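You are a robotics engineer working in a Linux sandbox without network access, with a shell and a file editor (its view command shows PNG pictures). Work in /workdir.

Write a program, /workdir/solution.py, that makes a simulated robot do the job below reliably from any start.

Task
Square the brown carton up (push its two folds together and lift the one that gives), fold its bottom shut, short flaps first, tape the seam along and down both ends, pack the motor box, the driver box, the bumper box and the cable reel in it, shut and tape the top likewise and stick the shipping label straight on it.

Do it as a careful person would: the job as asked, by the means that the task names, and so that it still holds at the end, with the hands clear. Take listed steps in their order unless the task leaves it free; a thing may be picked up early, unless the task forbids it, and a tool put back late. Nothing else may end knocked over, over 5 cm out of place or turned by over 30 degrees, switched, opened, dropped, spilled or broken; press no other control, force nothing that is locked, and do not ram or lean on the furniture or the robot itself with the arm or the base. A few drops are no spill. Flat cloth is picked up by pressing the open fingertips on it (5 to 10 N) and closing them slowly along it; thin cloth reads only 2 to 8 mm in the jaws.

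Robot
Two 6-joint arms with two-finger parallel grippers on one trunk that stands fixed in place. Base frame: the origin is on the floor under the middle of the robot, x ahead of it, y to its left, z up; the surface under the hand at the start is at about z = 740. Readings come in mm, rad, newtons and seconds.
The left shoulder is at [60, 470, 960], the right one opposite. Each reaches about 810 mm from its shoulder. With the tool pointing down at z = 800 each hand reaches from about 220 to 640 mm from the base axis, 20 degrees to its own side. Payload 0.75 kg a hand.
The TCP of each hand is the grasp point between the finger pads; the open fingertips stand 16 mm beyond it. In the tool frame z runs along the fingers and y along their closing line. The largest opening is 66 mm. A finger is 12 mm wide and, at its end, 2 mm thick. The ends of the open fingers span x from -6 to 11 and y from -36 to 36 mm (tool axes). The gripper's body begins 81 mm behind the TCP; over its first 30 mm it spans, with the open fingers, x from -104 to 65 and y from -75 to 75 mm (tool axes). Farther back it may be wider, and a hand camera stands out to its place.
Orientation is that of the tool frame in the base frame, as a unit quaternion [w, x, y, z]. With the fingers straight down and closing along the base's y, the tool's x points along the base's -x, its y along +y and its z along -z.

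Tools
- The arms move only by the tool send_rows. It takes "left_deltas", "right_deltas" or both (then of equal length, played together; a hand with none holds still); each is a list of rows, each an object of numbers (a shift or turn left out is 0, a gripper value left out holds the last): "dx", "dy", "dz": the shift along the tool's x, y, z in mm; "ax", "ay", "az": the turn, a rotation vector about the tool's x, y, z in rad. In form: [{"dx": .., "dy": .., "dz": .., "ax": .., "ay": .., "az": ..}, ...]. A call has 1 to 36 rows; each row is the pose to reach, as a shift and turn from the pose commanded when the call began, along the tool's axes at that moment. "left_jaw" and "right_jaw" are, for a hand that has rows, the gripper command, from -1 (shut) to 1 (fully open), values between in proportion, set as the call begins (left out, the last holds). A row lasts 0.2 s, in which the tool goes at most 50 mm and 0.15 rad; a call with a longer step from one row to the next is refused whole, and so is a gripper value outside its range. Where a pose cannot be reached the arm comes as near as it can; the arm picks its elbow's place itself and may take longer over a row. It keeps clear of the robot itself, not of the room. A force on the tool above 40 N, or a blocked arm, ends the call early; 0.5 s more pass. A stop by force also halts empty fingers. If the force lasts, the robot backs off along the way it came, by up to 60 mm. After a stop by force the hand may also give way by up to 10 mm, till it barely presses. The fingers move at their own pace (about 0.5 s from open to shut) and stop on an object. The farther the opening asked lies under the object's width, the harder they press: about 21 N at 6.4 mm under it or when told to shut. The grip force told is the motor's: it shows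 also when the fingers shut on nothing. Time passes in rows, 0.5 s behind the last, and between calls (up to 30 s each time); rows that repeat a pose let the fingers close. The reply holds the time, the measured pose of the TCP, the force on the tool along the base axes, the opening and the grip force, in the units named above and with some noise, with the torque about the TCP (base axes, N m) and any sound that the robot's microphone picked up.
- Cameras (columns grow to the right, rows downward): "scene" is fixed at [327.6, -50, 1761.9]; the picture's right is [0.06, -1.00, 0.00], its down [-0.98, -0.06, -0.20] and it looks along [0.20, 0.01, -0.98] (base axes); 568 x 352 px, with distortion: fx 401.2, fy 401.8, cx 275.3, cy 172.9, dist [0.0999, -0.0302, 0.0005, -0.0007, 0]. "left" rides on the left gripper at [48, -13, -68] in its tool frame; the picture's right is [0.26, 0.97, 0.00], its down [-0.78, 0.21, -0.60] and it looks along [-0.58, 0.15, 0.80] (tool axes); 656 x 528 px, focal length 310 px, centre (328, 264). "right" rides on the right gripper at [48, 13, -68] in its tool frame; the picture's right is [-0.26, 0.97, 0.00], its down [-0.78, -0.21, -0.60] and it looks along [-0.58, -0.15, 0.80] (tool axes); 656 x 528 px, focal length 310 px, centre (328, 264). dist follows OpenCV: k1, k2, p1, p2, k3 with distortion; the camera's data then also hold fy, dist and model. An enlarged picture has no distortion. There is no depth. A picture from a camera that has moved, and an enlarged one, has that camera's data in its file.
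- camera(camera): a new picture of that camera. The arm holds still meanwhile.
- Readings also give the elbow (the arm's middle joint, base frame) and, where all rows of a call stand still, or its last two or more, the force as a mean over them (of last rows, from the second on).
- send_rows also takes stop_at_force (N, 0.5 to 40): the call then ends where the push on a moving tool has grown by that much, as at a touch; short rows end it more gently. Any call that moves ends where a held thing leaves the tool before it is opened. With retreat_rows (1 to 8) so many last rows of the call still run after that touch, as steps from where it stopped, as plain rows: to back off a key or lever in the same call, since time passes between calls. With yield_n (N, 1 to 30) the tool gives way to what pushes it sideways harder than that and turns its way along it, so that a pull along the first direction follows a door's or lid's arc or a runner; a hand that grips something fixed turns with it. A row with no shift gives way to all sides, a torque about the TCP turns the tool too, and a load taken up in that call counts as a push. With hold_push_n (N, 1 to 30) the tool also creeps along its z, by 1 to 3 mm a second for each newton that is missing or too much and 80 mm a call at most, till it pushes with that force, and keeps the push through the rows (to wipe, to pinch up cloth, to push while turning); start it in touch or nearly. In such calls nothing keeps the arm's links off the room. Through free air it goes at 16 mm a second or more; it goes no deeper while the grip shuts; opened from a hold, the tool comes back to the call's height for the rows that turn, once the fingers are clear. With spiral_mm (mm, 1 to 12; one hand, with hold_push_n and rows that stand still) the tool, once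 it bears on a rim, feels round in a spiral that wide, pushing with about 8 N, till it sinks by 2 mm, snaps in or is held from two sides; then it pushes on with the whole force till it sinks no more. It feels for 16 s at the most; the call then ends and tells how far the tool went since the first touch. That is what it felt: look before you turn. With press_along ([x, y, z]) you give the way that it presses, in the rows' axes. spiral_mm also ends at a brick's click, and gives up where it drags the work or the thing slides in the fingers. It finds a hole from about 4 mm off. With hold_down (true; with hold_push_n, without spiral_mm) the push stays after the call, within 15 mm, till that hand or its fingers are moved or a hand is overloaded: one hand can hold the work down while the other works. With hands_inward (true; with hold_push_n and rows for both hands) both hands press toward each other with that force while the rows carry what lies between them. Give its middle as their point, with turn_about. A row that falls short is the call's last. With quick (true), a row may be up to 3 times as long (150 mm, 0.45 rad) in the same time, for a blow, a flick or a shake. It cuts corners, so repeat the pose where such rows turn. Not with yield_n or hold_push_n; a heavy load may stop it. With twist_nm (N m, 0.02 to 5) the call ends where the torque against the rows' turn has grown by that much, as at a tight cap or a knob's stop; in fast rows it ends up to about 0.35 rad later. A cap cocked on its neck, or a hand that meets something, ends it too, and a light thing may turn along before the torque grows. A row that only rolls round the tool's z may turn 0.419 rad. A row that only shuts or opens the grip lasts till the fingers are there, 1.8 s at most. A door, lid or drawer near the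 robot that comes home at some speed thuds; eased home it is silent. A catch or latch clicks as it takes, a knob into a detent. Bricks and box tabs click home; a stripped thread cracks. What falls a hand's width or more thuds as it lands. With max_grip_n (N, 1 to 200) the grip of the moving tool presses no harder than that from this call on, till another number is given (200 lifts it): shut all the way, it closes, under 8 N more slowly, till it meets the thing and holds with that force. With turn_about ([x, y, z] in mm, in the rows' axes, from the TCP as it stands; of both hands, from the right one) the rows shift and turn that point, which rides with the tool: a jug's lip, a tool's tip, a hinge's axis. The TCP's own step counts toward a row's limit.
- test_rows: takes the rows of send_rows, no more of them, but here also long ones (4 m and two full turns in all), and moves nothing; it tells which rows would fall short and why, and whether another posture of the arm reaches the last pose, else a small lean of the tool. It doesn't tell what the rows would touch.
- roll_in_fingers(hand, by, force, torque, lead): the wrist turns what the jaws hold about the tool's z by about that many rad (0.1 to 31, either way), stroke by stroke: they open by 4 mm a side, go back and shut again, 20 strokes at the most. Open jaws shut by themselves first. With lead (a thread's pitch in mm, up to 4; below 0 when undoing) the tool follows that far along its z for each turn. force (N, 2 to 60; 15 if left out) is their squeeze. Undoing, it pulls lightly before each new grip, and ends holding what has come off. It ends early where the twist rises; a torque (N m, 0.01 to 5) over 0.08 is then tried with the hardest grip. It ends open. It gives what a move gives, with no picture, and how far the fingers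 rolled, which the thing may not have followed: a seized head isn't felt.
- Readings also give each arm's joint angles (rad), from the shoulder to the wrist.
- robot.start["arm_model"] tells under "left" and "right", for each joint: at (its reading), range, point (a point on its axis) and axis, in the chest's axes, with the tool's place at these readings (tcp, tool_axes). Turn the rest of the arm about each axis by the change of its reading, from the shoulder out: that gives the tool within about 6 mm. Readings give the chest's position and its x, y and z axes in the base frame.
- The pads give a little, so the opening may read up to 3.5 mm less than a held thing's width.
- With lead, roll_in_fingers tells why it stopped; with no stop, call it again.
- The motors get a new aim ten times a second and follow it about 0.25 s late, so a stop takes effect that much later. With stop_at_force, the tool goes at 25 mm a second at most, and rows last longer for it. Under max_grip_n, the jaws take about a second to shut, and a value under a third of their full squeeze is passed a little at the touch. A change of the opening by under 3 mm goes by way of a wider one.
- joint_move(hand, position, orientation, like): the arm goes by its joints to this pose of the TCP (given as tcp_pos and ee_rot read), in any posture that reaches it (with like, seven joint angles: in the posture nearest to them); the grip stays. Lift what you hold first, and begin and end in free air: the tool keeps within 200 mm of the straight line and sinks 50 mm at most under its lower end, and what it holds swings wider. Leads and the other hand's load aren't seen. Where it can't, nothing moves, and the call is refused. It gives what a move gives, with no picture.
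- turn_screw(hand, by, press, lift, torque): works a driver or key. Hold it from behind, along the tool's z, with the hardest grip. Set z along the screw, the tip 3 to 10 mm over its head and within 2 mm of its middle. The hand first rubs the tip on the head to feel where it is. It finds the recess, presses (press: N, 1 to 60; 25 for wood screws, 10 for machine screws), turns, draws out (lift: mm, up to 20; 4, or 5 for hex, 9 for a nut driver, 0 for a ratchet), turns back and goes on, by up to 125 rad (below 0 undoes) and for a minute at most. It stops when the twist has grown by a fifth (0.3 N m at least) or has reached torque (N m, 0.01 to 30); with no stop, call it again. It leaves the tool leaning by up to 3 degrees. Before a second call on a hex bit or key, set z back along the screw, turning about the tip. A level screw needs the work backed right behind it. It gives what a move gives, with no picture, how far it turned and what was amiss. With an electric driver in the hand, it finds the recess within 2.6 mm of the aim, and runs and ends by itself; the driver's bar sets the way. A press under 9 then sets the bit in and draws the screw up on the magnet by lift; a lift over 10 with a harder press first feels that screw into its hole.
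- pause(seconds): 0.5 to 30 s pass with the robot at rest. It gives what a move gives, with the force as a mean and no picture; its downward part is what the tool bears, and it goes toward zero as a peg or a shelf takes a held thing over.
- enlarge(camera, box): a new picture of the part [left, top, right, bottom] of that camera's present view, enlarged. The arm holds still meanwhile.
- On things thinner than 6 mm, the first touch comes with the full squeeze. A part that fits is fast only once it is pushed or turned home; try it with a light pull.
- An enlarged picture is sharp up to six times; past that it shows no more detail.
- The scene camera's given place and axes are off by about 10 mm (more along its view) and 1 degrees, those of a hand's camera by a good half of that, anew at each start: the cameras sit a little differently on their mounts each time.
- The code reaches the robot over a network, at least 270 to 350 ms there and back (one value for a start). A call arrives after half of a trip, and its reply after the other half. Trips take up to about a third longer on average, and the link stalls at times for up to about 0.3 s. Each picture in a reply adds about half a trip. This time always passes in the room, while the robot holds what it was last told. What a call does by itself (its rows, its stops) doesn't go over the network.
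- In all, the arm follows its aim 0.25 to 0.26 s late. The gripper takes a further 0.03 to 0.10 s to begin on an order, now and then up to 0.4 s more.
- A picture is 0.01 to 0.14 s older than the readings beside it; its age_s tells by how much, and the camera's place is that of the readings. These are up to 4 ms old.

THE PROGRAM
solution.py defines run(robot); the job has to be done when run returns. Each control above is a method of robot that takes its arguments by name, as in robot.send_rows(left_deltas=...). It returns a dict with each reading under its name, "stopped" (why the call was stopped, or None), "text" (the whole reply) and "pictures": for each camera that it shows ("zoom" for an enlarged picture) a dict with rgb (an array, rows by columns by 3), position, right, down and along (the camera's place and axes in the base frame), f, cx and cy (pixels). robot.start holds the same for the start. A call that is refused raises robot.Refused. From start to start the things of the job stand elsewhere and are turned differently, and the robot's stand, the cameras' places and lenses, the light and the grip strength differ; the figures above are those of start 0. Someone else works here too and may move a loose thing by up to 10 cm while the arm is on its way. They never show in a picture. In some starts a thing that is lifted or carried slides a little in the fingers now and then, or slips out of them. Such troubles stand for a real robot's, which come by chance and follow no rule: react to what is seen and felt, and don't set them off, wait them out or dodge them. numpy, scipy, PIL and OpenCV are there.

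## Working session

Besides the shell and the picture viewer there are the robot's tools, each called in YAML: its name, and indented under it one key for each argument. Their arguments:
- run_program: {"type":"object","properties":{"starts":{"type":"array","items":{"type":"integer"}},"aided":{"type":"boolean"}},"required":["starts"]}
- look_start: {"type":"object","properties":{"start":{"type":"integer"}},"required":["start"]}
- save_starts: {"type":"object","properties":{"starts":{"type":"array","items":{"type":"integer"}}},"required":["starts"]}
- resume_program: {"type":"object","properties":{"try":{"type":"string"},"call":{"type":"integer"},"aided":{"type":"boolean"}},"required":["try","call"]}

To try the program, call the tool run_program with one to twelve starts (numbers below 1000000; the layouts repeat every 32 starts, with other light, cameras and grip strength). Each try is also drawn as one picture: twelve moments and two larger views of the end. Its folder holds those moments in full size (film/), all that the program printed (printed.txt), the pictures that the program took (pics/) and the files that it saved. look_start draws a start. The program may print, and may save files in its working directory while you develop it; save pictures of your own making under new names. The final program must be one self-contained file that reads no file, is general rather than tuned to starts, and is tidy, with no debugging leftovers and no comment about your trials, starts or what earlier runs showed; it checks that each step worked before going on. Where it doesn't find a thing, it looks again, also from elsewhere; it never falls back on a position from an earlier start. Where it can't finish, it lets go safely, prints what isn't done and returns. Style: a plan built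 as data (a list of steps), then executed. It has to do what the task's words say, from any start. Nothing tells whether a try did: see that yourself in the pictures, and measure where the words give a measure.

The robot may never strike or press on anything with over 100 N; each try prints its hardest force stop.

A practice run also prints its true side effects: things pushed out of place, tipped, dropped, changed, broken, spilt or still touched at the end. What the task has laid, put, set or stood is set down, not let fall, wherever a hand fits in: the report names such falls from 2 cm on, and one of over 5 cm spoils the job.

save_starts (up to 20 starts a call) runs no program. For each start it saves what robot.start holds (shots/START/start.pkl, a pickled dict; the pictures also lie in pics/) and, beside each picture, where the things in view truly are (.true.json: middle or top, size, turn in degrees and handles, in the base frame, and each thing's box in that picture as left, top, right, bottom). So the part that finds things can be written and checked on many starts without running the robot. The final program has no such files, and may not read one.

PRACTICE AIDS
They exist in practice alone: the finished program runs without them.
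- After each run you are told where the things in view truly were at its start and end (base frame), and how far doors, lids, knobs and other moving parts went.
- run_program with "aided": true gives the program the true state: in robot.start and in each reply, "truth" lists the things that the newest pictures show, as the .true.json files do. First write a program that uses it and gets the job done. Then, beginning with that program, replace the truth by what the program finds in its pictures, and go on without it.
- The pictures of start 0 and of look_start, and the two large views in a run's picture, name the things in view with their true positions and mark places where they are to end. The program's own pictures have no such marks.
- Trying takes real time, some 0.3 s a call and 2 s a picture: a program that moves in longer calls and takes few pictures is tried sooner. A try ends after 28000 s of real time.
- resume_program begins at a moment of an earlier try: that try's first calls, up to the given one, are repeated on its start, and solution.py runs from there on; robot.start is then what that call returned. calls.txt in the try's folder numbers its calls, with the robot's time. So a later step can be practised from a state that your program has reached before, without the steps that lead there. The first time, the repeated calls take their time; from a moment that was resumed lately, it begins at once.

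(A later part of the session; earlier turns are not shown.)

```bash
cd /workdir && cat src/h_steps.py
```

```text
# ---------------------------------------------------------------- steps: getting ready

OUTLOOKS = [dict(left=((320, 100, 1060), 90), right=((310, -400, 950), 60)),  # the hands' cameras: places and spins
            dict(left=((440, 150, 980), 30), right=((300, -270, 1020), 45)),
            dict(left=((300, 30, 1090), -60), right=((440, -420, 1020), -30)),
            dict(left=((520, 180, 980), -120), right=((400, -390, 1020), -135)),
            dict(left=((310, 200, 990), -75), right=((320, -80, 960), -15))]


def take_stock(bench, whole):
    """Find roughly where everything is."""
    motor, reel = bench.goods['motor box'], bench.goods['cable reel']
    bench.things, bench.leaflet.form = [], vec(120)
    for thing in (bench.carton, bench.leaflet, bench.feeder, bench.gun, *bench.goods.values()):
        spot(whole, thing, 700, thing.yaws, bench.solids(), bench.table)
        if thing is bench.leaflet:
            thing.form = vec(270)
            refine(thing, [whole])
        if thing is reel:  # only their edges tell these two white things apart
            both = bench.rig.close_up(np.array([motor.middle, reel.middle]), 80)
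            bench.recognise(motor, both, 15, motor.yaws, [(motor.place, motor.form), (raised(reel.place, 2), motor.form)])
            spot(whole, reel, 700, reel.yaws, bench.solids(), bench.table)
        bench.things.append(thing)


def survey(bench):
    """Find everything, and from many views of it the errors of the arms and the cameras."""
    rig, left, right = bench.rig, bench.arms['left'], bench.arms['right']
    bench.park()
    whole = rig.view('scene')
    bare = bench.find_table(whole)
    take_stock(bench, whole)
    outlooks = [{hand: bench.arms[hand].looking(eye, (440, -190, TABLE), spin) for hand, (eye, spin) in outlook.items()}
                for outlook in OUTLOOKS]
    outlooks.append(dict(left=left.looking(bench.feeder.middle + (-200, 60, 180), bench.feeder.middle - 60 * X),
                         right=right.looking(bench.gun.middle + (-90, -20, 230), bench.gun.middle)))
    views = []
    for outlook in outlooks:
        bench.go(**outlook, rest=1)
        views += [rig.view(hand) for hand in HANDS]
    for hand in HANDS:
        rig.table_tones[hand] = brighter_half(np.vstack([view.tones_at(bare) for view in views if view.camera == hand]))
    views = [bench.close_up(bench.carton), *map(rig.develop, views)]
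    refine(bench.carton, views[:1], others=bench.solids(bench.carton))
    calibrate(rig, [(view, bench.carton) for view in views[:-2]], ((70, True), (35, True), (12, True), (5, False), (3, False)))
    refine(bench.leaflet, [rig.develop(whole)])
    bench.park()
    bench.things, others = bench.things[:2], bench.things[2:]
    for thing in others:
        bench.find(thing)
        bench.things.append(thing)
        views.append(bench.last_view)
    sightings = [(view, thing) for view in map(rig.develop, views) for thing in bench.things
                 if len(outline(view, thing.solids(), [])[0]) > 10]
    support = calibrate(rig, sightings, ((8, False), (5, False), (3, False)))
    expect(np.median(support) > 0.7, 'the pictures do not agree with one another')
    bench.find_table(whole)
    bench.spots = {work: best_spot(bench, *WORK[work]) for work in WORK}


def turns(good):
    """The turns about the vertical after which one of the goods looks the same to the fingers."""
    step = 20 if good.shape is reel_shape else 90 if good.form[0] < OPEN - 10 else 180
    return [flat_pose(0, 0, 0, turn) for turn in range(0, 360, step)]


def best_grip(bench, hand, good, tilts, depth, solids):
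    """The grip on one of the goods that leaves the hand most room among these solids, and that room."""
    options = [(turn @ good_grip(good, tilt, depth), 15 - abs(tilt) / 10) for turn in turns(good) for tilt in tilts]
    rooms = [min(enough, bench.ease(hand, [raised(good.place @ grip, up) for up in (0, 12, 35, 60)], OPEN, solids))
             for grip, enough in options]
    return options[np.argmax(rooms)][0], max(rooms)


def packing_grip(bench, good):
    """The same for the grip that it is packed with, once the carton stands by."""
    carton = block((-117, 117), (-82, 82), (0, 174), bench.spots['pack'])
    return best_grip(bench, 'left', good, [PACKING_TILT], PACKING_DEPTH, [carton, *bench.solids(good, bench.carton)])


def pick(bench, hand, good, grip):
    rig, arm = bench.rig, bench.arms[hand]
    bench.go(**{hand: raised(good.place @ grip, 60), hand + '_jaw': 1}, rest=1)
    bench.confirm(good, hand)
    rig.move(**{hand: [raised(good.place @ grip, 35), good.place @ grip]}, speed=60)
    rig.jaws(**{hand: 0}, rest=3)
    expect(40 < rig.width(hand) < 58, f'the fingers have missed the {good.name}')
    arm.hold(good, grip, 0.8)
    bench.homes[good.name] = good.place
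    rig.move(**{hand: raised(arm.goal, 30)}, speed=80)


def put(bench, hand, places):
    """Lower what the hand holds through these places, let go of it and rise again."""
    rig, arm = bench.rig, bench.arms[hand]
    good, way = arm.thing, [place @ arm.grip for place in places]
    rig.move(**{hand: way}, speed=70, turn=20, rest=1)
    expect(not rig.lost(hand), f'the {good.name} has slipped out of the fingers')
    good.place = places[-1]
    arm.hold(None)
    rig.jaws(**{hand: rig.width(hand) + 14})
    rig.move(**{hand: way[-2::-1]}, speed=110)


def set_down(bench, hand, place):
    bench.go(**{hand: raised(place @ bench.arms[hand].grip, 50)}, rest=1)
    bench.check_hold(hand)
    put(bench, hand, [raised(place, 50), place])


def handy(bench, good, kept_free, room):
    return clearance(kept_free, good.solids()) > 12 + room and packing_grip(bench, good)[1] > room


def draw_near(bench, good):
    """Draw one of the goods toward the robot under a fingertip, which reaches farther than a grip."""
    def merit(hand, way):
        swept = np.vstack([cloud(good.solids()) + point - way[0] for point in way[1:]])
        room = min(bench.ease(hand, [pressing(bench.arms[hand], point) for point in way], 0, others), clearance(swept, others))
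        return min(room + 8, 20 - norm(way[-1] - bench.arms[hand].shoulder) / 100, bench.footing(swept))

    rig, others, top = bench.rig, bench.solids(good), good.middle + good.form[2] / 2 * Z
    ways = [np.linspace(top, top + 90 * lean(azimuth, 90), 4) for azimuth in range(120, 241, 15)]
    hand, way = max(itertools.product(HANDS, ways), key=lambda option: merit(*option))
    if merit(hand, way) < 0:
        return False
    poses, press = [pressing(bench.arms[hand], point) for point in way], {hand: -3.5 * Z}
    bench.go(**{hand: raised(poses[0], 40), hand + '_jaw': -1}, rest=1)
    rig.move(**{hand: raised(poses[0], 8)}, speed=60)
    rig.move(**{hand: raised(poses[0], 3)}, speed=8, push=press)
    rig.move(**{hand: [raised(target, 3) for target in poses]}, speed=40, push=press, rest=1)
    rig.move(**{hand: raised(poses[-1], 40)}, speed=60)
    good.place = pose(way[-1] - way[0]) @ good.place
    return True


def set_aside(bench, good, kept_free):
    """Move one of the goods toward the left arm: to a handy place, or else at least nearer."""
    others, shoulder, trial = bench.solids(good), bench.arms['left'].shoulder, copy(good)
    for hand in HANDS:
        grip, room = best_grip(bench, hand, good, (0, 15, -15, 28, -28, 40, -40, 48), min(good.form[2] - 8, 22), others)
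        if room > 0:
            break
    else:
        return draw_near(bench, good)
    points = [point for point in grid((300, -100), (700, 480), 20, good.middle[2]).reshape(-1, 3)
              if bench.footing(point) > 50 and clearance(point[None], others) > 60
              and (hand == 'left' or norm(point - shoulder) < norm(good.middle - shoulder) - 30)]
    for point in sorted(points, key=lambda point: norm(point - shoulder)):
        for turn in (0, 180, 45, -45, 135, -135, 90, -90):
            place = trial.place = flat_pose(*point, heading(point - shoulder) + turn)
            if (bench.ease(hand, [raised(place @ grip, up) for up in (0, 12, 35, 50)], OPEN, others) > 5
                    and (hand == 'right' or handy(bench, trial, kept_free, 10))):
                pick(bench, hand, good, grip)
                set_down(bench, hand, place)
                return True
    return False


def clear_the_way(bench):
    """Move those of the goods aside that lie where the carton or the hands are going to be."""
    halfway = best_halfway(bench)
    needs = [needs_to_drag(bench, halfway)] + [WORK[work][0](bench, spot) for work, spot in bench.spots.items()]
    kept_free = np.vstack([points for need in needs for points in (need.points, hand_points(bench, need))])
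    kept_free = kept_free[kept_free[:, 2] < TABLE + 70]
    for _ in range(3 * len(bench.goods)):
        in_the_way = [good for good in bench.goods.values() if not handy(bench, good, kept_free, 3)]
        for good in sorted(in_the_way, key=lambda good: norm(good.middle - bench.arms['left'].shoulder)):
            bench.find(good)
            if set_aside(bench, good, kept_free):
                bench.park()
                bench.find(good)
                break
        else:
            break
    expect(all(clearance(kept_free, good.solids()) > 0 for good in bench.goods.values()), 'goods are left in the way')


# ---------------------------------------------------------------- steps: the carton

def best_halfway(bench):
    middle = between(flat_frame(bench.carton) @ pose(-75 * Y), bench.spots['square'] @ pose(-75 * Y), 0.5) @ pose(75 * Y)
    return best_spot(bench, needs_to_drag, (*middle[:2, 3], heading(middle[:, 0])))


def both(pairs):
    """From a list of poses for both hands to a list for each."""
    return {hand: [pair[hand] for pair in pairs] for hand in HANDS}


def find_lying(bench, angles):
    """Find the carton on its side, and how far its walls stand."""
    flat = flat_frame(bench.carton)
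    bench.find(bench.carton, [(flat @ lying(walls), vec(walls, *[0] * 8)) for walls in angles])
    return flat_frame(bench.carton), bench.carton.form[0]


def drag_flat(bench):
    """Draw the flat carton, under a fingertip of either hand, to where both can work on it."""
    rig, carton, spot = bench.rig, bench.carton, bench.spots['square']
    flat, _ = find_lying(bench, [2])
    for _ in range(3):
        halfway, press = best_halfway(bench), dict(left=-4 * Z, right=-4 * Z)
        way = [between(a, b, t) for a, b in ((flat, halfway), (halfway, spot)) for t in np.linspace(0.2, 1, 5)]
        bench.approach(**dragging(bench.arms, flat, 30), left_jaw=-1, right_jaw=-1)
        rig.move(**dragging(bench.arms, flat, 4), speed=60)
        rig.move(**dragging(bench.arms, flat, 0), speed=8, push=press)
        rig.move(**both([dragging(bench.arms, place, 0) for place in way]), speed=50, push=press, rest=1)
        rig.move(**dragging(bench.arms, spot, 40), speed=60)
        carton.place = spot @ lying(2)
        flat, _ = find_lying(bench, [2])
        if near(flat, spot, 18, 5):
            return
    raise Trouble('the flat carton does not come along')


def square_up(bench):
    """One hand holds the lower layer while the other pushes the free fold toward it, lifts it and creases the walls."""
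    def height(hand, target):
        return rig.where(hand)[2, 3] - (flat @ target)[2, 3]

    rig = bench.rig
    flat, walls = find_lying(bench, (2, 30, 55, 80))
    if walls < 15 and not near(flat, bench.spots['square'], 25, 7):
        drag_flat(bench)
        flat = flat_frame(bench.carton)
    down = [flat @ lifting(-124 - 150 * cos(angle), 10 + 150 * sin(angle)) for angle in np.linspace(walls, 0, 4)]
    bench.approach(left=flat @ pinning(-137, 40), right=raised(down[0], 25), left_jaw=-1, right_jaw=1)
    rig.move(left=flat @ pinning(-137, 10), right=down, speed=70)
    rig.move(left=flat @ pinning(-137, 0), right=flat @ lifting(-274, 2), speed=20, push=dict(left=-4 * Z, right=-2 * Z))
    pin, lift = raised(flat, height('left', pinning(0, 0))), raised(flat, height('right', lifting(0, 0)))
    rig.move(left=[pin @ pinning(x, 5) for x in (-137, -130)], right=[lift @ lifting(y, 4) for y in (-274, -270)], speed=20)
    rig.move(left=pin @ pinning(-116, 5.2 - max(0, rig.lag('left')[2])), speed=20)
    rig.move(left=pin @ pinning(-116, 4), speed=4, push=dict(left=-6 * Z))
    expect(2 < height('left', pinning(0, 0)) - (pin - flat)[2, 3] < 6.3, 'the fingers have missed the lower flap')
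    inward = flat[:3, 1]
    rig.move(left=pin @ pinning(-116, 4), right=lift @ swinging(2), speed=20, push=dict(left=-14 * Z, right=3 * inward))
    rig.move(right=[lift @ swinging(angle) for angle in range(6, 91, 7)], speed=60, push=dict(right=3 * inward))
    rig.move(right=[lift @ swinging(angle) for angle in (99, 108, 116)], speed=60, push=dict(right=2 * inward - 3 * Z))
    rig.move(left=[pin @ pinning(-122, 9), pin @ pinning(-145, 40)], speed=40)
    rig.move(right=[lift @ swinging(angle) for angle in (123, 130, 137)], speed=50, push=dict(right=-4 * Z))
    rig.call('pause', seconds=10)
    rig.move(right=[lift @ swinging(angle) for angle in range(130, 94, -7)] + [raised(lift @ swinging(80), 30)], speed=70)
    expect(abs(find_lying(bench, (90, 70, 45, 2))[1] - 90) < 8, 'the carton does not stay square')


def find_square(bench, *rolls):
    """Find the squared carton. It may stand top up (0) or bottom up (180), or lie on a long wall (90, -90)."""
    carton = bench.carton
    under = flat_pose(*carton.middle[:2], TABLE, heading(carton.place[:, 0]))
    bench.find(carton, [(under @ pose({0: 50, 90: 79, 180: 124}[abs(roll)] * Z, rot(X, roll)), vec(walls, *carton.form[1:]))
                        for roll in rolls for walls in (88, 92)])


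def stands(bench, end, work):
    return near(top_frame(bench.carton.place), top_frame(standing(bench.spots[work], end)), 20, 7)


def stand_up(bench):
    """Take the open carton by a flap and stand it, bottom up, where it is to be shut."""
    rig, carton = bench.rig, bench.carton
    find_square(bench, *((180, 90) if carton.place[2, 2] < -0.5 else (90, 180)))
    if stands(bench, -1, 'shut'):
        return
    way = list(tipping(carton.place, bench.spots['shut']))
    bench.approach(left=bench.arms['left'].rest, right=backed(pinching(way[0]), 50), right_jaw=0)
    rig.move(right=pinching(way[0]), speed=70)
    rig.jaws(right=0, rest=3)
    expect(1.2 < rig.width('right') < 6, 'the fingers have missed the flap')
    rig.move(right=list(map(pinching, way)), speed=100, rest=1)
    rig.jaws(right=30)
    rig.move(right=backed(pinching(way[-1]), 50))
    carton.place = way[-1]
    find_square(bench, 180, 90)
    expect(stands(bench, -1, 'shut'), 'the carton does not stand on its spot')


def carry(bench, way, force):
    """Hold the carton between two fingertips, and lead their axle through these places, each with a roll of the right hand."""
    rig, (last, roll) = bench.rig, way[0]
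    bench.approach(**pivoting(raised(last, 20), 22, roll), left_jaw=-1, right_jaw=-1)
    rig.move(**both([pivoting(last, 12, roll), pivoting(last, 1, roll)]), speed=40)
< truncated lines 284-308 >
...ngs round by its own weight; then it is rolled down over its edge."""
    place, level = bench.carton.place, top_frame(bench.carton.place)[:3, :3]
    side = np.sign(place[:3, 1] @ (Z - level[:, 1]))
    off, onward = -24 * place[2, 2], side * np.sign(place[:3, 0] @ level[:, 0])
    first, edge = pose(apply(place, (0, off * side, 37)), level), -79 * onward * Y
    arc = [spot @ pose(edge + rot(X, onward * angle) @ (0, onward * (79 + off), 86)) for angle in (45, 36, 27, 18, 9, 0)]
    return [(first, 72), (pose((*first[:2, 3], TABLE + 150), level) @ pose(-20 * Y), 55),
            *((axle, 15) for axle in (raised(arc[0], 16), *arc))]


def shift(bench, work, end):
    """Stand the carton on the spot for some work, with its top (1) or its bottom (-1) up."""
    def arrived(spot, end, *rolls):
        carton.place = standing(spot, end)
        bench.park()
        find_square(bench, 90 - 90 * end, *rolls)

    carton, spot = bench.carton, bench.spots[work]
    find_square(bench, *([90 - 90 * end] if carton.place[2, 2] * end > 0.5 else [180, 90, -90, 0]))
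    if carton.place[2, 2] * end < -0.5 and ease_of_carrying(bench, way_over(bench, spot)[:1]) < -6:
        slide(bench, bench.spots['shut'], -end)
        arrived(bench.spots['shut'], -end)
    if carton.place[2, 2] * end < 0.5:
        carry(bench, way_over(bench, spot), 6)
        arrived(spot, end, -90, 90, 180)
    elif not stands(bench, end, work):
        slide(bench, spot, end)
        arrived(spot, end)
    expect(stands(bench, end, work), 'the carton does not stand on its spot')


def flaps(end, long):
    """Where the angles of the two long or short flaps at one end are in the carton's form."""
    return [3 + 2 * end + long, 5 + 2 * end + long]


def find_folded(bench, which, *likely):
    """Find the carton, with some of its flaps at one of the likely sets of angles."""
    forms = np.tile(bench.carton.form, (len(likely), 1))
    forms[:, which] = likely
    bench.find(bench.carton, [(bench.carton.place, form) for form in forms])


def fold_short_flap(bench, end, side):
    """Fold it in, then crease it against its wall so that it stays down."""
    rig, carton = bench.rig, bench.carton
    if end > 0:
        shift(bench, 'shut', end)
    else:
        stand_up(bench)
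    top = top_frame(carton.place)
    bench.approach(left=bench.arms['left'].rest, right=top @ roofing(side, 0, 40), right_jaw=1)
    rig.move(right=top @ roofing(side, 0, 6), speed=60)
    rig.move(right=top @ roofing(side, 3), speed=10, push=dict(right=-7 * Z))
    rig.move(right=[top @ roofing(side, angle) for angle in range(15, 91, 15)], speed=50, push=dict(right=-6 * Z))
    rig.move(right=top @ creasing(side, 52, -24), speed=45, push=dict(right=-4 * Z))
    expect(rig.lag('right')[2] < 12, 'the fingers have missed the wall')
    rig.move(right=top @ creasing(side, 24, -33), right_jaw=jaw(24), speed=40, rest=6, push=dict(right=-3 * Z))
    rig.call('pause', seconds=9)
    rig.move(right=top @ creasing(side, 45, -25), right_jaw=jaw(50), speed=40)
    rig.move(right=top @ creasing(side, 50, 60), speed=70)
    bench.park('right')
    flap = flaps(end, False)[int(side * carton.place[:3, 0] @ top[:3, 0] < 0)]
    find_folded(bench, flap, 90, 45, 0)
    expect(carton.form[flap] > 72, 'the short flap does not stay down')


def fold_long_flaps(bench, end):
    """Both hands fold theirs at once, so that the carton is not pushed away. They spring back to about 51 degrees."""
    def folded(expected):
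        find_folded(bench, flaps(end, True), (expected, expected), *itertools.product((51, 20), repeat=2))
        return min(carton.form[flaps(end, True)]) > 42

    rig, carton = bench.rig, bench.carton
    done = folded(max(carton.form[flaps(end, True)]))
    shift(bench, 'shut', end)
    if done:
        return
    top = top_frame(carton.place)
    bench.approach(**folding(top, 0, 25, 20), left_jaw=-1, right_jaw=-1)
    rig.move(**folding(top, 0, 10), speed=60)
    for first, last, force in ((0, 25, 7), (25, 48, 10), (48, 70, 10), (70, 90, 8)):
        push = {hand: force * top[:3, :3] @ (0, -arm.side * cos(last - 8), -sin(last - 8)) for hand, arm in bench.arms.items()}
        rig.move(**both([folding(top, angle) for angle in np.linspace(first, last, 4)]), speed=45, push=push)
    rig.call('pause', seconds=5)
    misses = [rig.lag(hand)[2] for hand in HANDS]
    rig.move(**both([folding(top, 70), folding(top, 50), folding(top, 50, 20, 40)]), speed=60)
    bench.park()
    expect(max(misses) < 18 and folded(51), 'the long flaps do not stay folded')


# ---------------------------------------------------------------- steps: taping

def way_to_gun(bench, place):
    """Poses before, on and over the gun's handle. The hand is twisted and steepened only as far as room asks."""
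    twists = [flat_pose(-76, -26, 0, turn) @ pose((76, 26, 0)) for turn in (0, 4, -4, 8, -8, 12, -12, 16, -16)]
    grips = [place @ twist @ gun_grip(droop) for twist in twists for droop in (0, -10, -20, 12)]
    return max(([backed(grip, 80), grip, raised(grip, 120)] for grip in grips),
               key=lambda way: min(2, bench.ease('right', [*way, between(*way[:2], 0.5)], OPEN, bench.solids(bench.gun))))


def drooping(place, down):
    """The hand's way up from the handle of the lying gun, while that stays on its nose and turns in the fingers."""
    handle, tilt = down[:3, 3] - apply(place, (117, 0, -29)), np.degrees(np.arccos(-down[2, 2]))
    return [pose(rot(place[:3, 1], droop) @ handle - handle) @ down for droop in np.linspace(0, 53 - tilt, 6)]


def take_gun(bench):
    """Its handle is raised in a light grip till the end rests against the hand; then it is gripped hard and lifted."""
    rig, gun, arm = bench.rig, bench.gun, bench.arms['right']
    bench.find(gun)
    bench.go(right=way_to_gun(bench, gun.place)[0], right_jaw=1, rest=1)
    bench.confirm(gun, 'right')
    way = drooping(gun.place, way_to_gun(bench, gun.place)[1])
    rig.move(right=way[0], speed=60)
    rig.jaws(right=0, rest=6, max_grip_n=10)
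    expect(17 < rig.width('right') < 27, 'the fingers have missed the handle')
    arm.hold(gun, gun_grip(27), 1.5)
    bench.homes.setdefault(gun.name, gun.place)
    rig.move(right=way, speed=45)
    rig.jaws(right=0, rest=3, max_grip_n=200)
    arm.hold(gun, arm.grip, 3)
    rig.move(right=raised(way[-1], 30), speed=45)
    check_gun(bench)


def check_gun(bench):
    expect(bench.check_hold('right') > 0.5 and near(bench.arms['right'].grip, gun_grip(27), 20, 6), 'the tape gun sits askew')


# The roller's way (x, z, pitch), the push on it (x, z), the speed, and where the left hand holds meanwhile.
STROKES = [([(142, 0, 16), (136, -50, 20)], (0, 0), 60, SEAM_HOLD),
           ([(126, -50, 24)] * 4, (-6, 0), 15, SEAM_HOLD),
           ([(126, -7, 20)], (-6, 0), 20, SEAM_HOLD),
           ([(124, 24, 15), (90, 22, 12)], (0, 0), 30, SEAM_HOLD),
           ([(90, 14, 12)], (-1, -8), 20, SEAM_HOLD),
           ([(20, 14, -5)], (-1, -8), 40, SEAM_HOLD),
           ([(-40, 14, -14)], (1, -7), 40, FLAP_HOLD),
           ([(-100, 14, -25)], (1, -7), 40, FLAP_HOLD),
           ([(-108, 22, -35), (-134, 16, -48), (-134, -9, -62)], (0, 0), 30, FLAP_HOLD),
           ([(-126, -9, -62)] * 4, (7, 0), 15, FLAP_HOLD),
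           ([(-126, -24, -62)], (7, 0), 15, FLAP_HOLD),
           ([(-126, -44, -62)], (7, 0), 15, FLAP_HOLD),
           ([(-134, -48, -62)], (0, 0), 30, FLAP_HOLD),
           ([(-160, -48, -30), (-175, 0, -20), (-175, 50, -15)], (0, 0), 80, FLAP_HOLD)]


def lay_tape(bench, end, aside):
    """Roll tape up the far wall, along the seam and down the near wall, while the left hand holds the flaps shut."""
    rig, carton, arm = bench.rig, bench.carton, bench.arms['right']
    top, hold = top_frame(carton.place), SEAM_HOLD
    bench.approach(left=raised(top @ hold, 70), right=top @ taping(140, 45, 10, -70) @ arm.grip, left_jaw=1)
    rig.move(left=raised(top @ hold, 36), speed=45)
    rig.move(left=raised(top @ hold, 16), speed=25, push=dict(left=-9 * Z))
    rig.move(left=top @ hold, left_jaw=jaw(44), speed=20, push=dict(left=-15 * Z))
    carton.form[flaps(end, True) + flaps(end, False)] = 90
    carton.place = bench.glimpse()
    expect(rig.lag('left')[2] < 9, 'the flaps do not shut')
    check_gun(bench)
    top, arm.contact, trim = top_frame(carton.place), apply(inv(arm.grip), ROLLER), aside
    for way, (along, down), speed, next_hold in STROKES:
        if next_hold is not hold:
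            rig.move(left=[raised(top @ hold, 25), raised(top @ next_hold, 25)], left_jaw=jaw(20), speed=80)
            rig.move(left=top @ next_hold, speed=30, push=dict(left=-12 * Z))
            hold = next_hold
        rig.move(right=[top @ taping(*place, trim) @ arm.grip for place in way], left=top @ hold, speed=speed,
                 push=dict(right=top[:3, :3] @ (along, 0, down), left=top[:3, :3] @ (-along / 2, 0, -14)))
        expect(norm(rig.lag('right')) < 28 and (rig.lag('right')[2] > -12 or not down), 'the roller has left its way')
        trim = np.clip(trim + 0.6 * (aside - apply(inv(top) @ rig.where('right'), arm.contact)[1]), aside - 8, aside + 8)
    arm.contact = np.zeros(3)
    rig.move(left=raised(top @ pose(40 * Y) @ hold, 50), speed=60)
    bench.go(left=bench.arms['left'].rest, right=raised(way_to_gun(bench, bench.homes[bench.gun.name])[1], 150))


def put_gun_back(bench):
    """Set its nose down first, then lower the handle till it lies flat."""
    rig, gun, arm = bench.rig, bench.gun, bench.arms['right']
    home = bench.homes[gun.name]
    back, down, _ = way_to_gun(bench, home)
    way = drooping(home, down)[::-1]
    bench.go(right=raised(way[0], 55))
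    rig.move(right=raised(way[0], 20), speed=60)
    arm.hold(gun, arm.grip, 1.5)
    rig.move(right=way, speed=40, push=dict(right=-3 * Z))
    arm.hold(None)
    rig.move(right=down, right_jaw=1, rest=3)
    rig.move(right=back, speed=90)
    gun.place = home


def check_tape(bench, depth):
    """Either hand looks at its end: the tape must show along the seam and so far down the wall."""
    def viewpoint(hand):
        arm = bench.arms[hand]
        options = [arm.looking(*apply(top, [(-arm.side * x, y, 130), (-arm.side * 100, 0, -5)]), spin)
                   for x in (235, 210) for y in (0, -50, 50, -100) for spin in range(-180, 180, 30)]
        return max(options, key=lambda option: min(25, bench.ease(hand, [option], OPEN, bench.solids())))

    top = top_frame(bench.carton.place)
    bench.go(left=viewpoint('left'), right=viewpoint('right'), left_jaw=1, right_jaw=1, rest=1)
    for hand, arm in bench.arms.items():
        view, carton = bench.rig.view(hand), copy(bench.carton)
        refine(carton, [view], rounds=((30, False), *NEAR_BY))
        line = np.vstack([np.linspace((-6, 0, 2), (104, 0, 2), 30), np.linspace((114, 0, -8), (114, 0, -depth), 30)])
        lines = [apply(top_frame(carton.place), line * (-arm.side, 1, 1) + y * Y) for y in (-11, 11, -38, 38)]
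        warmth = sample(view.tones, view.pixels(np.array(lines))) @ (1, -1, 0)
        expect(np.min(warmth[:2].mean(0) - np.median(warmth[2:])) > 0.16, 'the tape has gaps')


def tape(bench, end):
    """Should the seam have to be gone over again, the roller runs a little to one side or the other."""
    fold_long_flaps(bench, end)
    take_gun(bench)
    lay_tape(bench, end, (5, 10, 0)[bench.passes[end] % 3])
    bench.passes[end] += 1
    put_gun_back(bench)
    find_folded(bench, flaps(end, True), (90, 90), (51, 51))
    check_tape(bench, 50 if bench.passes[end] < 3 else 32)


# ---------------------------------------------------------------- steps: packing

PACKING_TILT, PACKING_DEPTH = 25, 12


def packed(bench, good):
    return np.all(np.abs(apply(inv(bench.carton.place), good.middle)) < (105, 70, 45))


def pack(bench, name, y, floor):
    """Set one of the goods into the carton, at y across it and that high above its bottom."""
    good = bench.goods[name]
    shift(bench, 'pack', 1)
    bench.find(good)
    if not packed(bench, good):
        grip, room = packing_grip(bench, good)
        if room < 0:
            set_aside(bench, good, cloud(bench.carton.solids()))
            raise Trouble(f'the {name} lay where the left hand could not take it')
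        top, turn = top_frame(bench.carton.place), good_grip(good, PACKING_TILT, PACKING_DEPTH) @ inv(grip)
        places = [top @ slot(y, floor + good.form[2] / 2, up) @ turn
                  for up in (185 - floor, 140 - floor, 95 - floor, 1 if floor else 12)]
        bench.park('right')
        pick(bench, 'left', good, grip)
        bench.approach(left=places[0] @ grip)
        bench.check_hold('left')
        put(bench, 'left', places)
        bench.park('left')
        bench.find(good)
        expect(packed(bench, good), f'the {name} is not in the carton')
    bench.things.remove(good)


# ---------------------------------------------------------------- steps: the label

def take_label(bench):
    """Pinch the end that stands over the feeder's edge, peel it up and bring it over the carton."""
    rig, feeder, arm = bench.rig, bench.feeder, bench.arms['left']
    bench.park()
    bench.find(feeder)
    bench.go(left=feeder.place @ pose(-32 * X) @ LABEL_GRIP, left_jaw=jaw(23), rest=1)
    rig.move(left=feeder.place @ LABEL_GRIP, speed=40)
    rig.jaws(left=0, rest=3)
    rig.move(left=[feeder.place @ pose((x, 0, z)) @ LABEL_GRIP for x, z in ((0, 15), (0, 40), (-40, 80))], speed=40)
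    arm.hold(bench.label, pose(-42 * X, rot(Y, -41)) @ pose(42 * X) @ LABEL_GRIP)
    bench.go(left=raised(laying(label_spot(bench.carton), 42), 25))
    view = bench.close_up(feeder)
    if sample(view.coloured('dark'), view.pixels(apply(feeder.place, grid((-15, -30), (50, 31), 5, 0)))).mean() < 0.6:
        arm.hold(None)
    expect(arm.thing, 'the label has stayed on the feeder')


def stick_label(bench):
    """Its hanging end lands first. The right hand holds it down while the left one slides out from under it."""
    rig = bench.rig
    bench.find(bench.carton)
    spot = label_spot(bench.carton)
    arc = [laying(spot, angle) for angle in (42, 34, 26, 18, 10, 3)]
    bench.approach(left=raised(arc[0], 25), right=raised(dabbing(spot, [90])[0], 40), right_jaw=jaw(52))
    rig.move(left=arc, speed=25)
    rig.move(right=dabbing(spot, (48, 22, -4))[:-1], speed=70)
    bench.arms['left'].hold(None)
    rig.jaws(left=6)
    rig.move(left=[spot @ pose((x, 0, z), rot(Y, z / 2)) @ LABEL_GRIP for x, z in ((-45, 6), (-65, 40))], speed=30)
    rig.move(right=dabbing(spot, (-4, -26, -48))[4:], speed=70)
    rig.jaws(right=18)
    rig.move(right=dabbing(spot, (-48, -24, 0, 24, 48)), speed=70)
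    rig.move(right=raised(bench.arms['right'].goal, 40))


def look_over(bench):
    bench.park()
    bench.find(bench.carton)
    spot = label_spot(bench.carton)
    bench.find(bench.label, [(spot, bench.label.form)])
    expect(near(bench.label.place, spot, 40, 8), 'the label is not straight on the carton')
```

```bash
cd /workdir && cat src/e_rig.py src/f_bench.py; sed -n 282,310p src/h_steps.py
```

```text
# ---------------------------------------------------------------- the robot

def jaw(width):
    return float(np.clip(2 * width / OPEN - 1, -1, 1))


class Rig:
    """The robot, spoken to in true poses."""

    def __init__(self, robot):
        self.robot, self.reading = robot, robot.start
        self.scene = View('scene', robot.start['pictures']['scene'], None, None)
        self.arms = {name: Arm(name, self.scene.place[:3, 3]) for name in HANDS}
        self.errors, self.scene_error = np.zeros(36), np.eye(4)
        self.table_tones = {}
        for name in HANDS:
            self.adopt(name)

    def call(self, tool, **arguments):
        reply = getattr(self.robot, tool)(**arguments)
        if 'left_tcp_pos' in reply:
            self.reading = reply
        return reply

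    def q(self, hand):
        return np.delete(self.reading[hand + '_joint angles'], 2)

    def where(self, hand):
        return self.arms[hand].true_pose(self.q(hand))

    def lag(self, hand):
        return (self.where(hand) - self.arms[hand].goal)[:3, 3]

    def width(self, hand):
        return self.reading[hand + '_width']

    def lost(self, hand):
        return self.arms[hand].weight > 0 and self.width(hand) < 12

    def adopt(self, hand):
        """Take the place that the arm has got to as its goal."""
        arm = self.arms[hand]
        arm.q_goal, arm.goal, arm.push = self.q(hand), self.where(hand), np.zeros(3)
        arm.sent, arm.adrift = arm.command(arm.q_goal, arm.push), True

    def anchor(self, hand):
        """Command the goal outright, so that the next rows start from a pose that is known."""
        arm = self.arms[hand]
        turn = np.roll(Rotation.from_matrix(arm.sent[:3, :3]).as_quat(), 1)
        self.call('joint_move', hand=hand, position=arm.sent[:3, 3].tolist(), orientation=turn.tolist(),
                  like=np.insert(arm.q_goal, 2, 0).tolist())
        arm.adrift = False

    def move(self, speed=160, turn=32, rest=0, push=None, **options):
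        """Take left= and right= through their poses in step; push= gives the forces to end with."""
        paths = {hand: options.pop(hand) for hand in HANDS if hand in options}
        paths = {hand: path if isinstance(path, list) else [path] for hand, path in paths.items()}
        legs = max(map(len, paths.values()))
        paths = {hand: [self.arms[hand].goal] + path + path[-1:] * (legs - len(path)) for hand, path in paths.items()}
        rows = []
        for leg in range(legs):
            size = max(np.max(np.divide(gap(*path[leg:leg + 2]), (speed, turn))) for path in paths.values())
            count = max(1, int(np.ceil(size / 0.2 - 1e-6)))
            rows += [{hand: between(*path[leg:leg + 2], (i + 1) / count) for hand, path in paths.items()}
                     for i in range(count)]
        forces = {hand: np.linspace(self.arms[hand].push, (push or {}).get(hand, np.zeros(3)), min(len(rows), 4) + 1)[1:]
                  for hand in paths}
        rows += rows[-1:] * rest
        first = 0
        while first < len(rows):
            for hand in paths:
                arm = self.arms[hand]
                origin, deltas = inv(arm.sent), []
                for i in range(first, min(first + 36, len(rows))):
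                    arm.goal, arm.push = rows[i][hand], forces[hand][min(i, len(forces[hand]) - 1)]
                    wanted = arm.command(arm.solve(arm.goal, arm.q_goal), arm.push)
                    arm.sent = between(arm.sent, wanted, 1 / max(1, *np.divide(gap(arm.sent, wanted), (49, 8.4))))
                    step = origin @ arm.sent
                    values = [*step[:3, 3], *Rotation.from_matrix(step[:3, :3]).as_rotvec()]
                    deltas.append(dict(zip(('dx', 'dy', 'dz', 'ax', 'ay', 'az'), map(float, values))))
                options[hand + '_deltas'] = deltas
            reply = self.call('send_rows', **options)
            stopped = reply['stopped']
            for hand in paths:
                self.arms[hand].adrift |= f'{hand} hand out of reach' in reply['text']
            if stopped:
                for hand in paths:
                    self.adopt(hand)
                expect('held thing' in stopped and not any(map(self.lost, paths)), f'a move was stopped: {stopped}')
            first += max(1, int(re.search(r'\d+|$', stopped).group() or 36)) if stopped else 36

    def jaws(self, rest=2, **options):
        """Set the openings of left= and right=, in mm."""
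        for hand in HANDS:
            if hand in options:
                options[hand + '_jaw'] = jaw(options[hand])
                options[hand] = self.arms[hand].goal
        self.move(rest=rest, push={hand: arm.push for hand, arm in self.arms.items()}, **options)

    def set_errors(self, errors):
        self.errors, self.scene_error = errors, small_pose(errors[30:])
        for arm, own in zip(self.arms.values(), errors[:30].reshape(2, 15)):
            arm.q_error, arm.base_error, arm.mount = own[:6], own[6:9], arm.told_mount @ small_pose(own[9:])
            arm.goal = arm.true_pose(arm.q_goal)

    def camera_place(self, view):
        if view.camera == 'scene':
            return view.told @ self.scene_error
        arm = self.arms[view.camera]
        return arm.true_pose(view.q[view.camera]) @ arm.mount

    def develop(self, view):
        """Work out where a picture was taken, what colours it shows and what the robot hides in it."""
        view.place = self.camera_place(view)
        if view.camera in self.table_tones:
            view.sort_colours(self.table_tones[view.camera])
            parts = []
            for hand, arm in self.arms.items():
                parts += [apply(arm.true_pose(view.q[hand]), finger) for finger in fingers(view.widths[hand])]
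                parts += [corners(solid) for solid in arm.solids(view.q[hand]) if hand != view.camera]
            view.mask_out(parts)
        return view

    def view(self, camera, box=None):
        if box is None:
            picture = self.call('camera', camera=camera)['pictures'][camera]
        else:
            picture = self.call('enlarge', camera=camera, box=[int(v) for v in box])['pictures']['zoom']
        return self.develop(View(camera, picture, {hand: self.q(hand) for hand in HANDS},
                                 {hand: self.width(hand) for hand in HANDS}))

    def close_up(self, points, rim):
        """An enlarged scene picture that shows these points and about rim mm around them."""
        self.scene.place = self.camera_place(self.scene)
        pixels, whole = self.scene.pixels(points), vec(*self.scene.shape[::-1])
        size = whole * np.clip(np.max((np.ptp(pixels, axis=0) + 0.8 * rim) / whole), 1 / 6, 1)
        corner = np.clip((pixels.min(0) + pixels.max(0) - size) / 2, 0, whole - size)
        return self.view('scene', [*corner, *(corner + size)])


# ---------------------------------------------------------------- the bench

PLATFORM = block((-200, 185), (-800, 800), (0, 843))  # the robot's own, with the distance that its arms keep from it
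TABLE_TOP = block((0, 1200), (-1200, 1200), (0, TABLE))


def brighter_half(tones):
    return np.median(tones[tones[:, 2] > np.percentile(tones[:, 2], 40)], 0)


class Bench:
    """The table and the things on it as last seen, and the robot that looks and moves among them."""

    def __init__(self, rig):
        self.rig, self.arms = rig, rig.arms
        self.carton = Thing('brown carton', 'brown orange', carton_shape, [2] + [0] * 8, 0, range(-90, 90, 5))
        self.carton.place = self.carton.place @ lying(2)
        self.leaflet = Thing('leaflet', 'white brown orange', leaflet_shape, [120], 0, range(-24, 25, 3))
        self.feeder = Thing('label feeder', 'white dark', feeder_shape, (), 75.5, range(-60, 61, 6))
        self.gun = Thing('tape gun', 'red orange', gun_shape, (), 29, range(-180, 180, 6))
        self.label = Thing('shipping label', 'white dark', label_shape)
        self.goods = {good.name: good for good in (Thing('bumper box', 'blue', box_shape, (66, 46, 32), 16),
                                                   Thing('driver box', 'pink', box_shape, (72, 48, 22), 11),
                                                   Thing('motor box', 'white', box_shape, (52, 48, 38), 19),
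                                                   Thing('cable reel', 'white green', reel_shape, (54, 54, 34), 17, [0]))}
        self.things = []  # those that stand on the table
        self.last_view = None  # the picture that a thing was last sought in
        self.table = None  # its lowest and its highest x and y
        self.spots = {}  # where the carton is to be for each kind of work
        self.homes = {}  # where each thing was taken from
        self.passes = Counter()  # how often the tape gun has gone over either end of the carton

    def solids(self, *left_out):
        left_out += tuple(arm.thing for arm in self.arms.values())
        return [solid for thing in self.things if thing not in left_out for solid in thing.solids()]

    def footing(self, points):
        """How far these points are inside the table's edges."""
        return min(np.min(points[..., :2] - self.table[0]), np.min(self.table[1] - points[..., :2]))

    def ease(self, hand, targets, width, solids):
        """The least room, in mm, that an arm has at these poses."""
        arm = self.arms[hand]
        margin = min(map(arm.margin, targets))
        return margin if margin < 0 else min(margin, clearance(arm.swept(targets, width), [*solids, PLATFORM]))

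    def route(self, hand, target, solids):
        """A way to the target that rises as far as it must to clear the solids."""
        arm, ways = self.arms[hand], []
        for level in range(900, 1300, 35):
            ends = [arm.solve(arm.aloft(end, level), q) for end, q in ((arm.goal, arm.q_goal), (target, arm.solve(target)))]
            poses = arm.sweep(*np.clip(ends, Q_MIN + 0.03, Q_MAX - 0.03))
            room = clearance(arm.swept(poses, OPEN), solids)
            ways.append((min(room, 25) + level / 200 * (1 if room < 0 else -1), poses + [target]))
            if room > 25:
                break
        return max(ways, key=lambda way: way[0])[1]

    def go(self, **options):
        """Take left= and right= through free air to their poses."""
        hands = [hand for hand in HANDS if hand in options]
        expect(all(self.arms[hand].margin(options[hand]) > -40 for hand in hands), 'the work is out of reach')
        solids = [PLATFORM, TABLE_TOP, *self.solids()]
        solids += [solid for hand, arm in self.arms.items() if hand not in hands for solid in arm.solids(arm.q_goal)]
        options.update({hand: self.route(hand, options[hand], solids) for hand in hands})
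        self.rig.move(speed=200, turn=35, **options)
        for hand in hands:
            if self.arms[hand].adrift or np.abs(self.rig.q(hand) - self.arms[hand].q_goal).max() > 0.06:
                self.rig.anchor(hand)

    def park(self, *hands):
        self.go(**{hand: self.arms[hand].rest for hand in hands or HANDS})

    def find_table(self, view):
        """Its sides are taken near the robot, where the floor is behind them. Returns bare points in its middle."""
        self.rig.table_tones['scene'] = brighter_half(view.tones_at(grid((330, -560), (720, 300), 8, TABLE).reshape(-1, 3)))
        points = grid((150, -950), (1000, 950), 5, TABLE)
        bare = np.uint8(sample(self.rig.develop(view).coloured('table'), view.pixels(points), 0) > 0.5)
        bare = points[cv2.erode(bare, np.ones((11, 11), np.uint8)) > 0]
        front = bare[:, 0].min()
        right, left = zip(*(bare[bare[:, 0] <= front + depth, 1][[0, -1]] for depth in (60, 200)))
        self.table = vec(front - 25, min(right) - 25), vec(front + 650, min(left) + 25)
        return bare[(bare[:, 0] < 600) & (np.abs(bare[:, 1] + 130) < 380)]

    def close_up(self, thing, rim=70):
        return self.rig.close_up(np.vstack([corners(solid) for solid in thing.solids()]), rim)

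    def recognise(self, thing, view, radius, yaws, states):
        """Give the thing the likeliest of these states (place, form; the expected one first), fitted to the picture.

        Tells how sure that is.
        """
        self.last_view, others, fits = view, self.solids(thing), []
        bend = 3 * (np.ptp([form for _, form in states], axis=0) > 0)
        for (rank, (place, form)), sought in itertools.product(enumerate(states), (False, True)):
            thing.place, thing.form = place, form
            higher = [solid for solid in others if corners(solid)[:, 2].max() > thing.middle[2]]
            if sought:
                spot(view, thing, radius, yaws, higher, self.table)
            support = refine(thing, [view], form_spread=bend, rounds=COARSE if sought else NEAR_BY, others=others)
            doubt = (0.04 * (rank > 0) + 0.06 * (not near(thing.place, place, 20, 10))
                     + 0.35 * (spot(view, thing, 0, [0], higher, self.table) < 0.2))
            fits.append((support - doubt, thing.place, thing.form))
        support, thing.place, thing.form = max(fits, key=lambda fit: fit[0])
        return support

    def overlook(self, point):
        """A picture of a point from above, taken by the nearer hand."""
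        hand = HANDS[int(point[1] < 0)]
        arm = self.arms[hand]
        way = (point - arm.shoulder)[:2]
        eye = point - 380 * lean(heading(way), np.interp(norm(way), (300, 760), (0, 46)))
        self.go(**{hand: arm.looking(eye, point, heading(way))}, rest=1)
        view = self.rig.view(hand)
        self.park(hand)
        return view

    def glances(self, thing):
        """Pictures to seek a thing in, and how far: from the scene camera, then with the arms away, then from the hands."""
        last = thing.middle
        yield self.close_up(thing), 130
        self.park()
        spot(self.rig.view('scene'), thing, 800, thing.yaws, self.solids(thing), self.table)
        yield self.close_up(thing), 800
        for point in (last, (460, 200, TABLE), (460, -200, TABLE), (460, -520, TABLE)):
            point = np.clip(point, (300, -640, TABLE), (660, 440, TABLE + 60))
            yield self.overlook(point), 300 + norm(point - last)

    def find(self, thing, states=None):
        """Bring a thing's place up to date. What is unexpected in the scene camera is looked at from a hand as well."""
        states, best = states or [(thing.place, thing.form)], (0.5,)
        thing.place, thing.form = place, form = states[0]
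        for view, radius in self.glances(thing):
            support = self.recognise(thing, view, radius, thing.yaws, states)
            if support > 0.5 and near(thing.place, place, 30, 12) and np.allclose(thing.form, form, atol=15):
                return
            best = max(best, (support, thing.place, thing.form), key=lambda fit: fit[0])
            thing.place, thing.form = place, form
            if best[0] > (0.65 if view.camera in HANDS else 0.9):
                break
        expect(best[1:], f'the {thing.name} is nowhere to be seen')
        thing.place, thing.form = best[1:]

    def confirm(self, thing, hand):
        """Make sure with the hand's own camera that a thing is where it should be, and see where exactly."""
        view, known = self.rig.view(hand), thing.place
        if self.recognise(thing, view, 12, [0], [(known, thing.form)]) < 0.4:
            if self.recognise(thing, view, 150, thing.yaws, [(known, thing.form)]) < 0.6:
                thing.place = known
            raise Trouble(f'the {thing.name} is not where it should be')

    def glimpse(self):
        """The carton's place in a picture taken with the hands at work; as it was known if they hide too much of it."""
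        carton, known = self.carton, self.carton.place
        support = self.recognise(carton, self.close_up(carton), 100, [0], [(known, carton.form)])
        seen, carton.place = carton.place, known
        return seen if support > 0.45 else known

    def approach(self, **options):
        """Go to the carton, and make sure that it has not been moved meanwhile."""
        self.go(**options)
        expect(near(self.glimpse(), self.carton.place, 7, 3.5), 'the carton has been moved')

    def check_hold(self, hand):
        """Make sure that the hand still has its thing, and see how that sits in the fingers."""
        arm, view, tool = self.arms[hand], self.rig.view(hand), self.rig.where(hand)
        expect(not self.rig.lost(hand), f'the {arm.thing.name} has slipped out of the fingers')

        def change(numbers):
            arm.thing.place = tool @ small_pose(numbers) @ inv(arm.grip)

        fits = []
        for rounds in (((12, False), *FINE), ((25, False), (12, False), *FINE), ((60, True), (30, True), *COARSE)):
            change(np.zeros(6))
            support, = adjust([(view, arm.thing)], change, (5, 1, 5, 0.02, 0.2, 0.02), rounds)
            fits.append((support, inv(arm.thing.place) @ tool))
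        support, grip = max(fits, key=lambda fit: fit[0])
        if support > 0.5:
            arm.grip = grip
        return support

    bench.approach(**pivoting(raised(last, 20), 22, roll), left_jaw=-1, right_jaw=-1)
    rig.move(**both([pivoting(last, 12, roll), pivoting(last, 1, roll)]), speed=40)
    for goal, roll in way:
        for t in np.linspace(0, 1, 2 + int(gap(last, goal)[1] / 10))[1:]:
            axle = between(last, goal, t)
            squeeze = dict(left=force * axle[:3, 0], right=-force * axle[:3, 0])
            rig.move(**pivoting(axle, 0, roll), speed=50, turn=20, rest=3 * (goal is last), push=squeeze)
        last = goal
    rig.move(**pivoting(last, 1, roll), speed=2, rest=1)
    rig.move(**pivoting(raised(last, 10), 25, roll), speed=50)


def ease_of_carrying(bench, way):
    poses = both([pivoting(axle, out, roll) for axle, roll in way for out in (0, 20)])
    return min(bench.ease(hand, poses[hand], 0, bench.solids(bench.carton)) for hand in HANDS)


def slide(bench, spot, end):
    """The fingertips take the end walls in the middle, or as far beside it as reach asks."""
    under = pose((*bench.carton.middle[:2], TABLE), top_frame(bench.carton.place)[:3, :3])
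    ways = [[(place @ pose((0, y, z)), 55) for place in (under, spot)]
            for y in (0, -15, 15, -30, 30, -45, 45, -60, 60) for z in ((80,) if end > 0 else (94, 120))]
    carry(bench, max(ways, key=lambda way: min(2, ease_of_carrying(bench, way))), 6 + 2 * end)


def way_over(bench, spot):
    """Lifted near its top, the carton swings round by its own weight; then it is rolled down over its edge."""
    place, level = bench.carton.place, top_frame(bench.carton.place)[:3, :3]
    side = np.sign(place[:3, 1] @ (Z - level[:, 1]))
```

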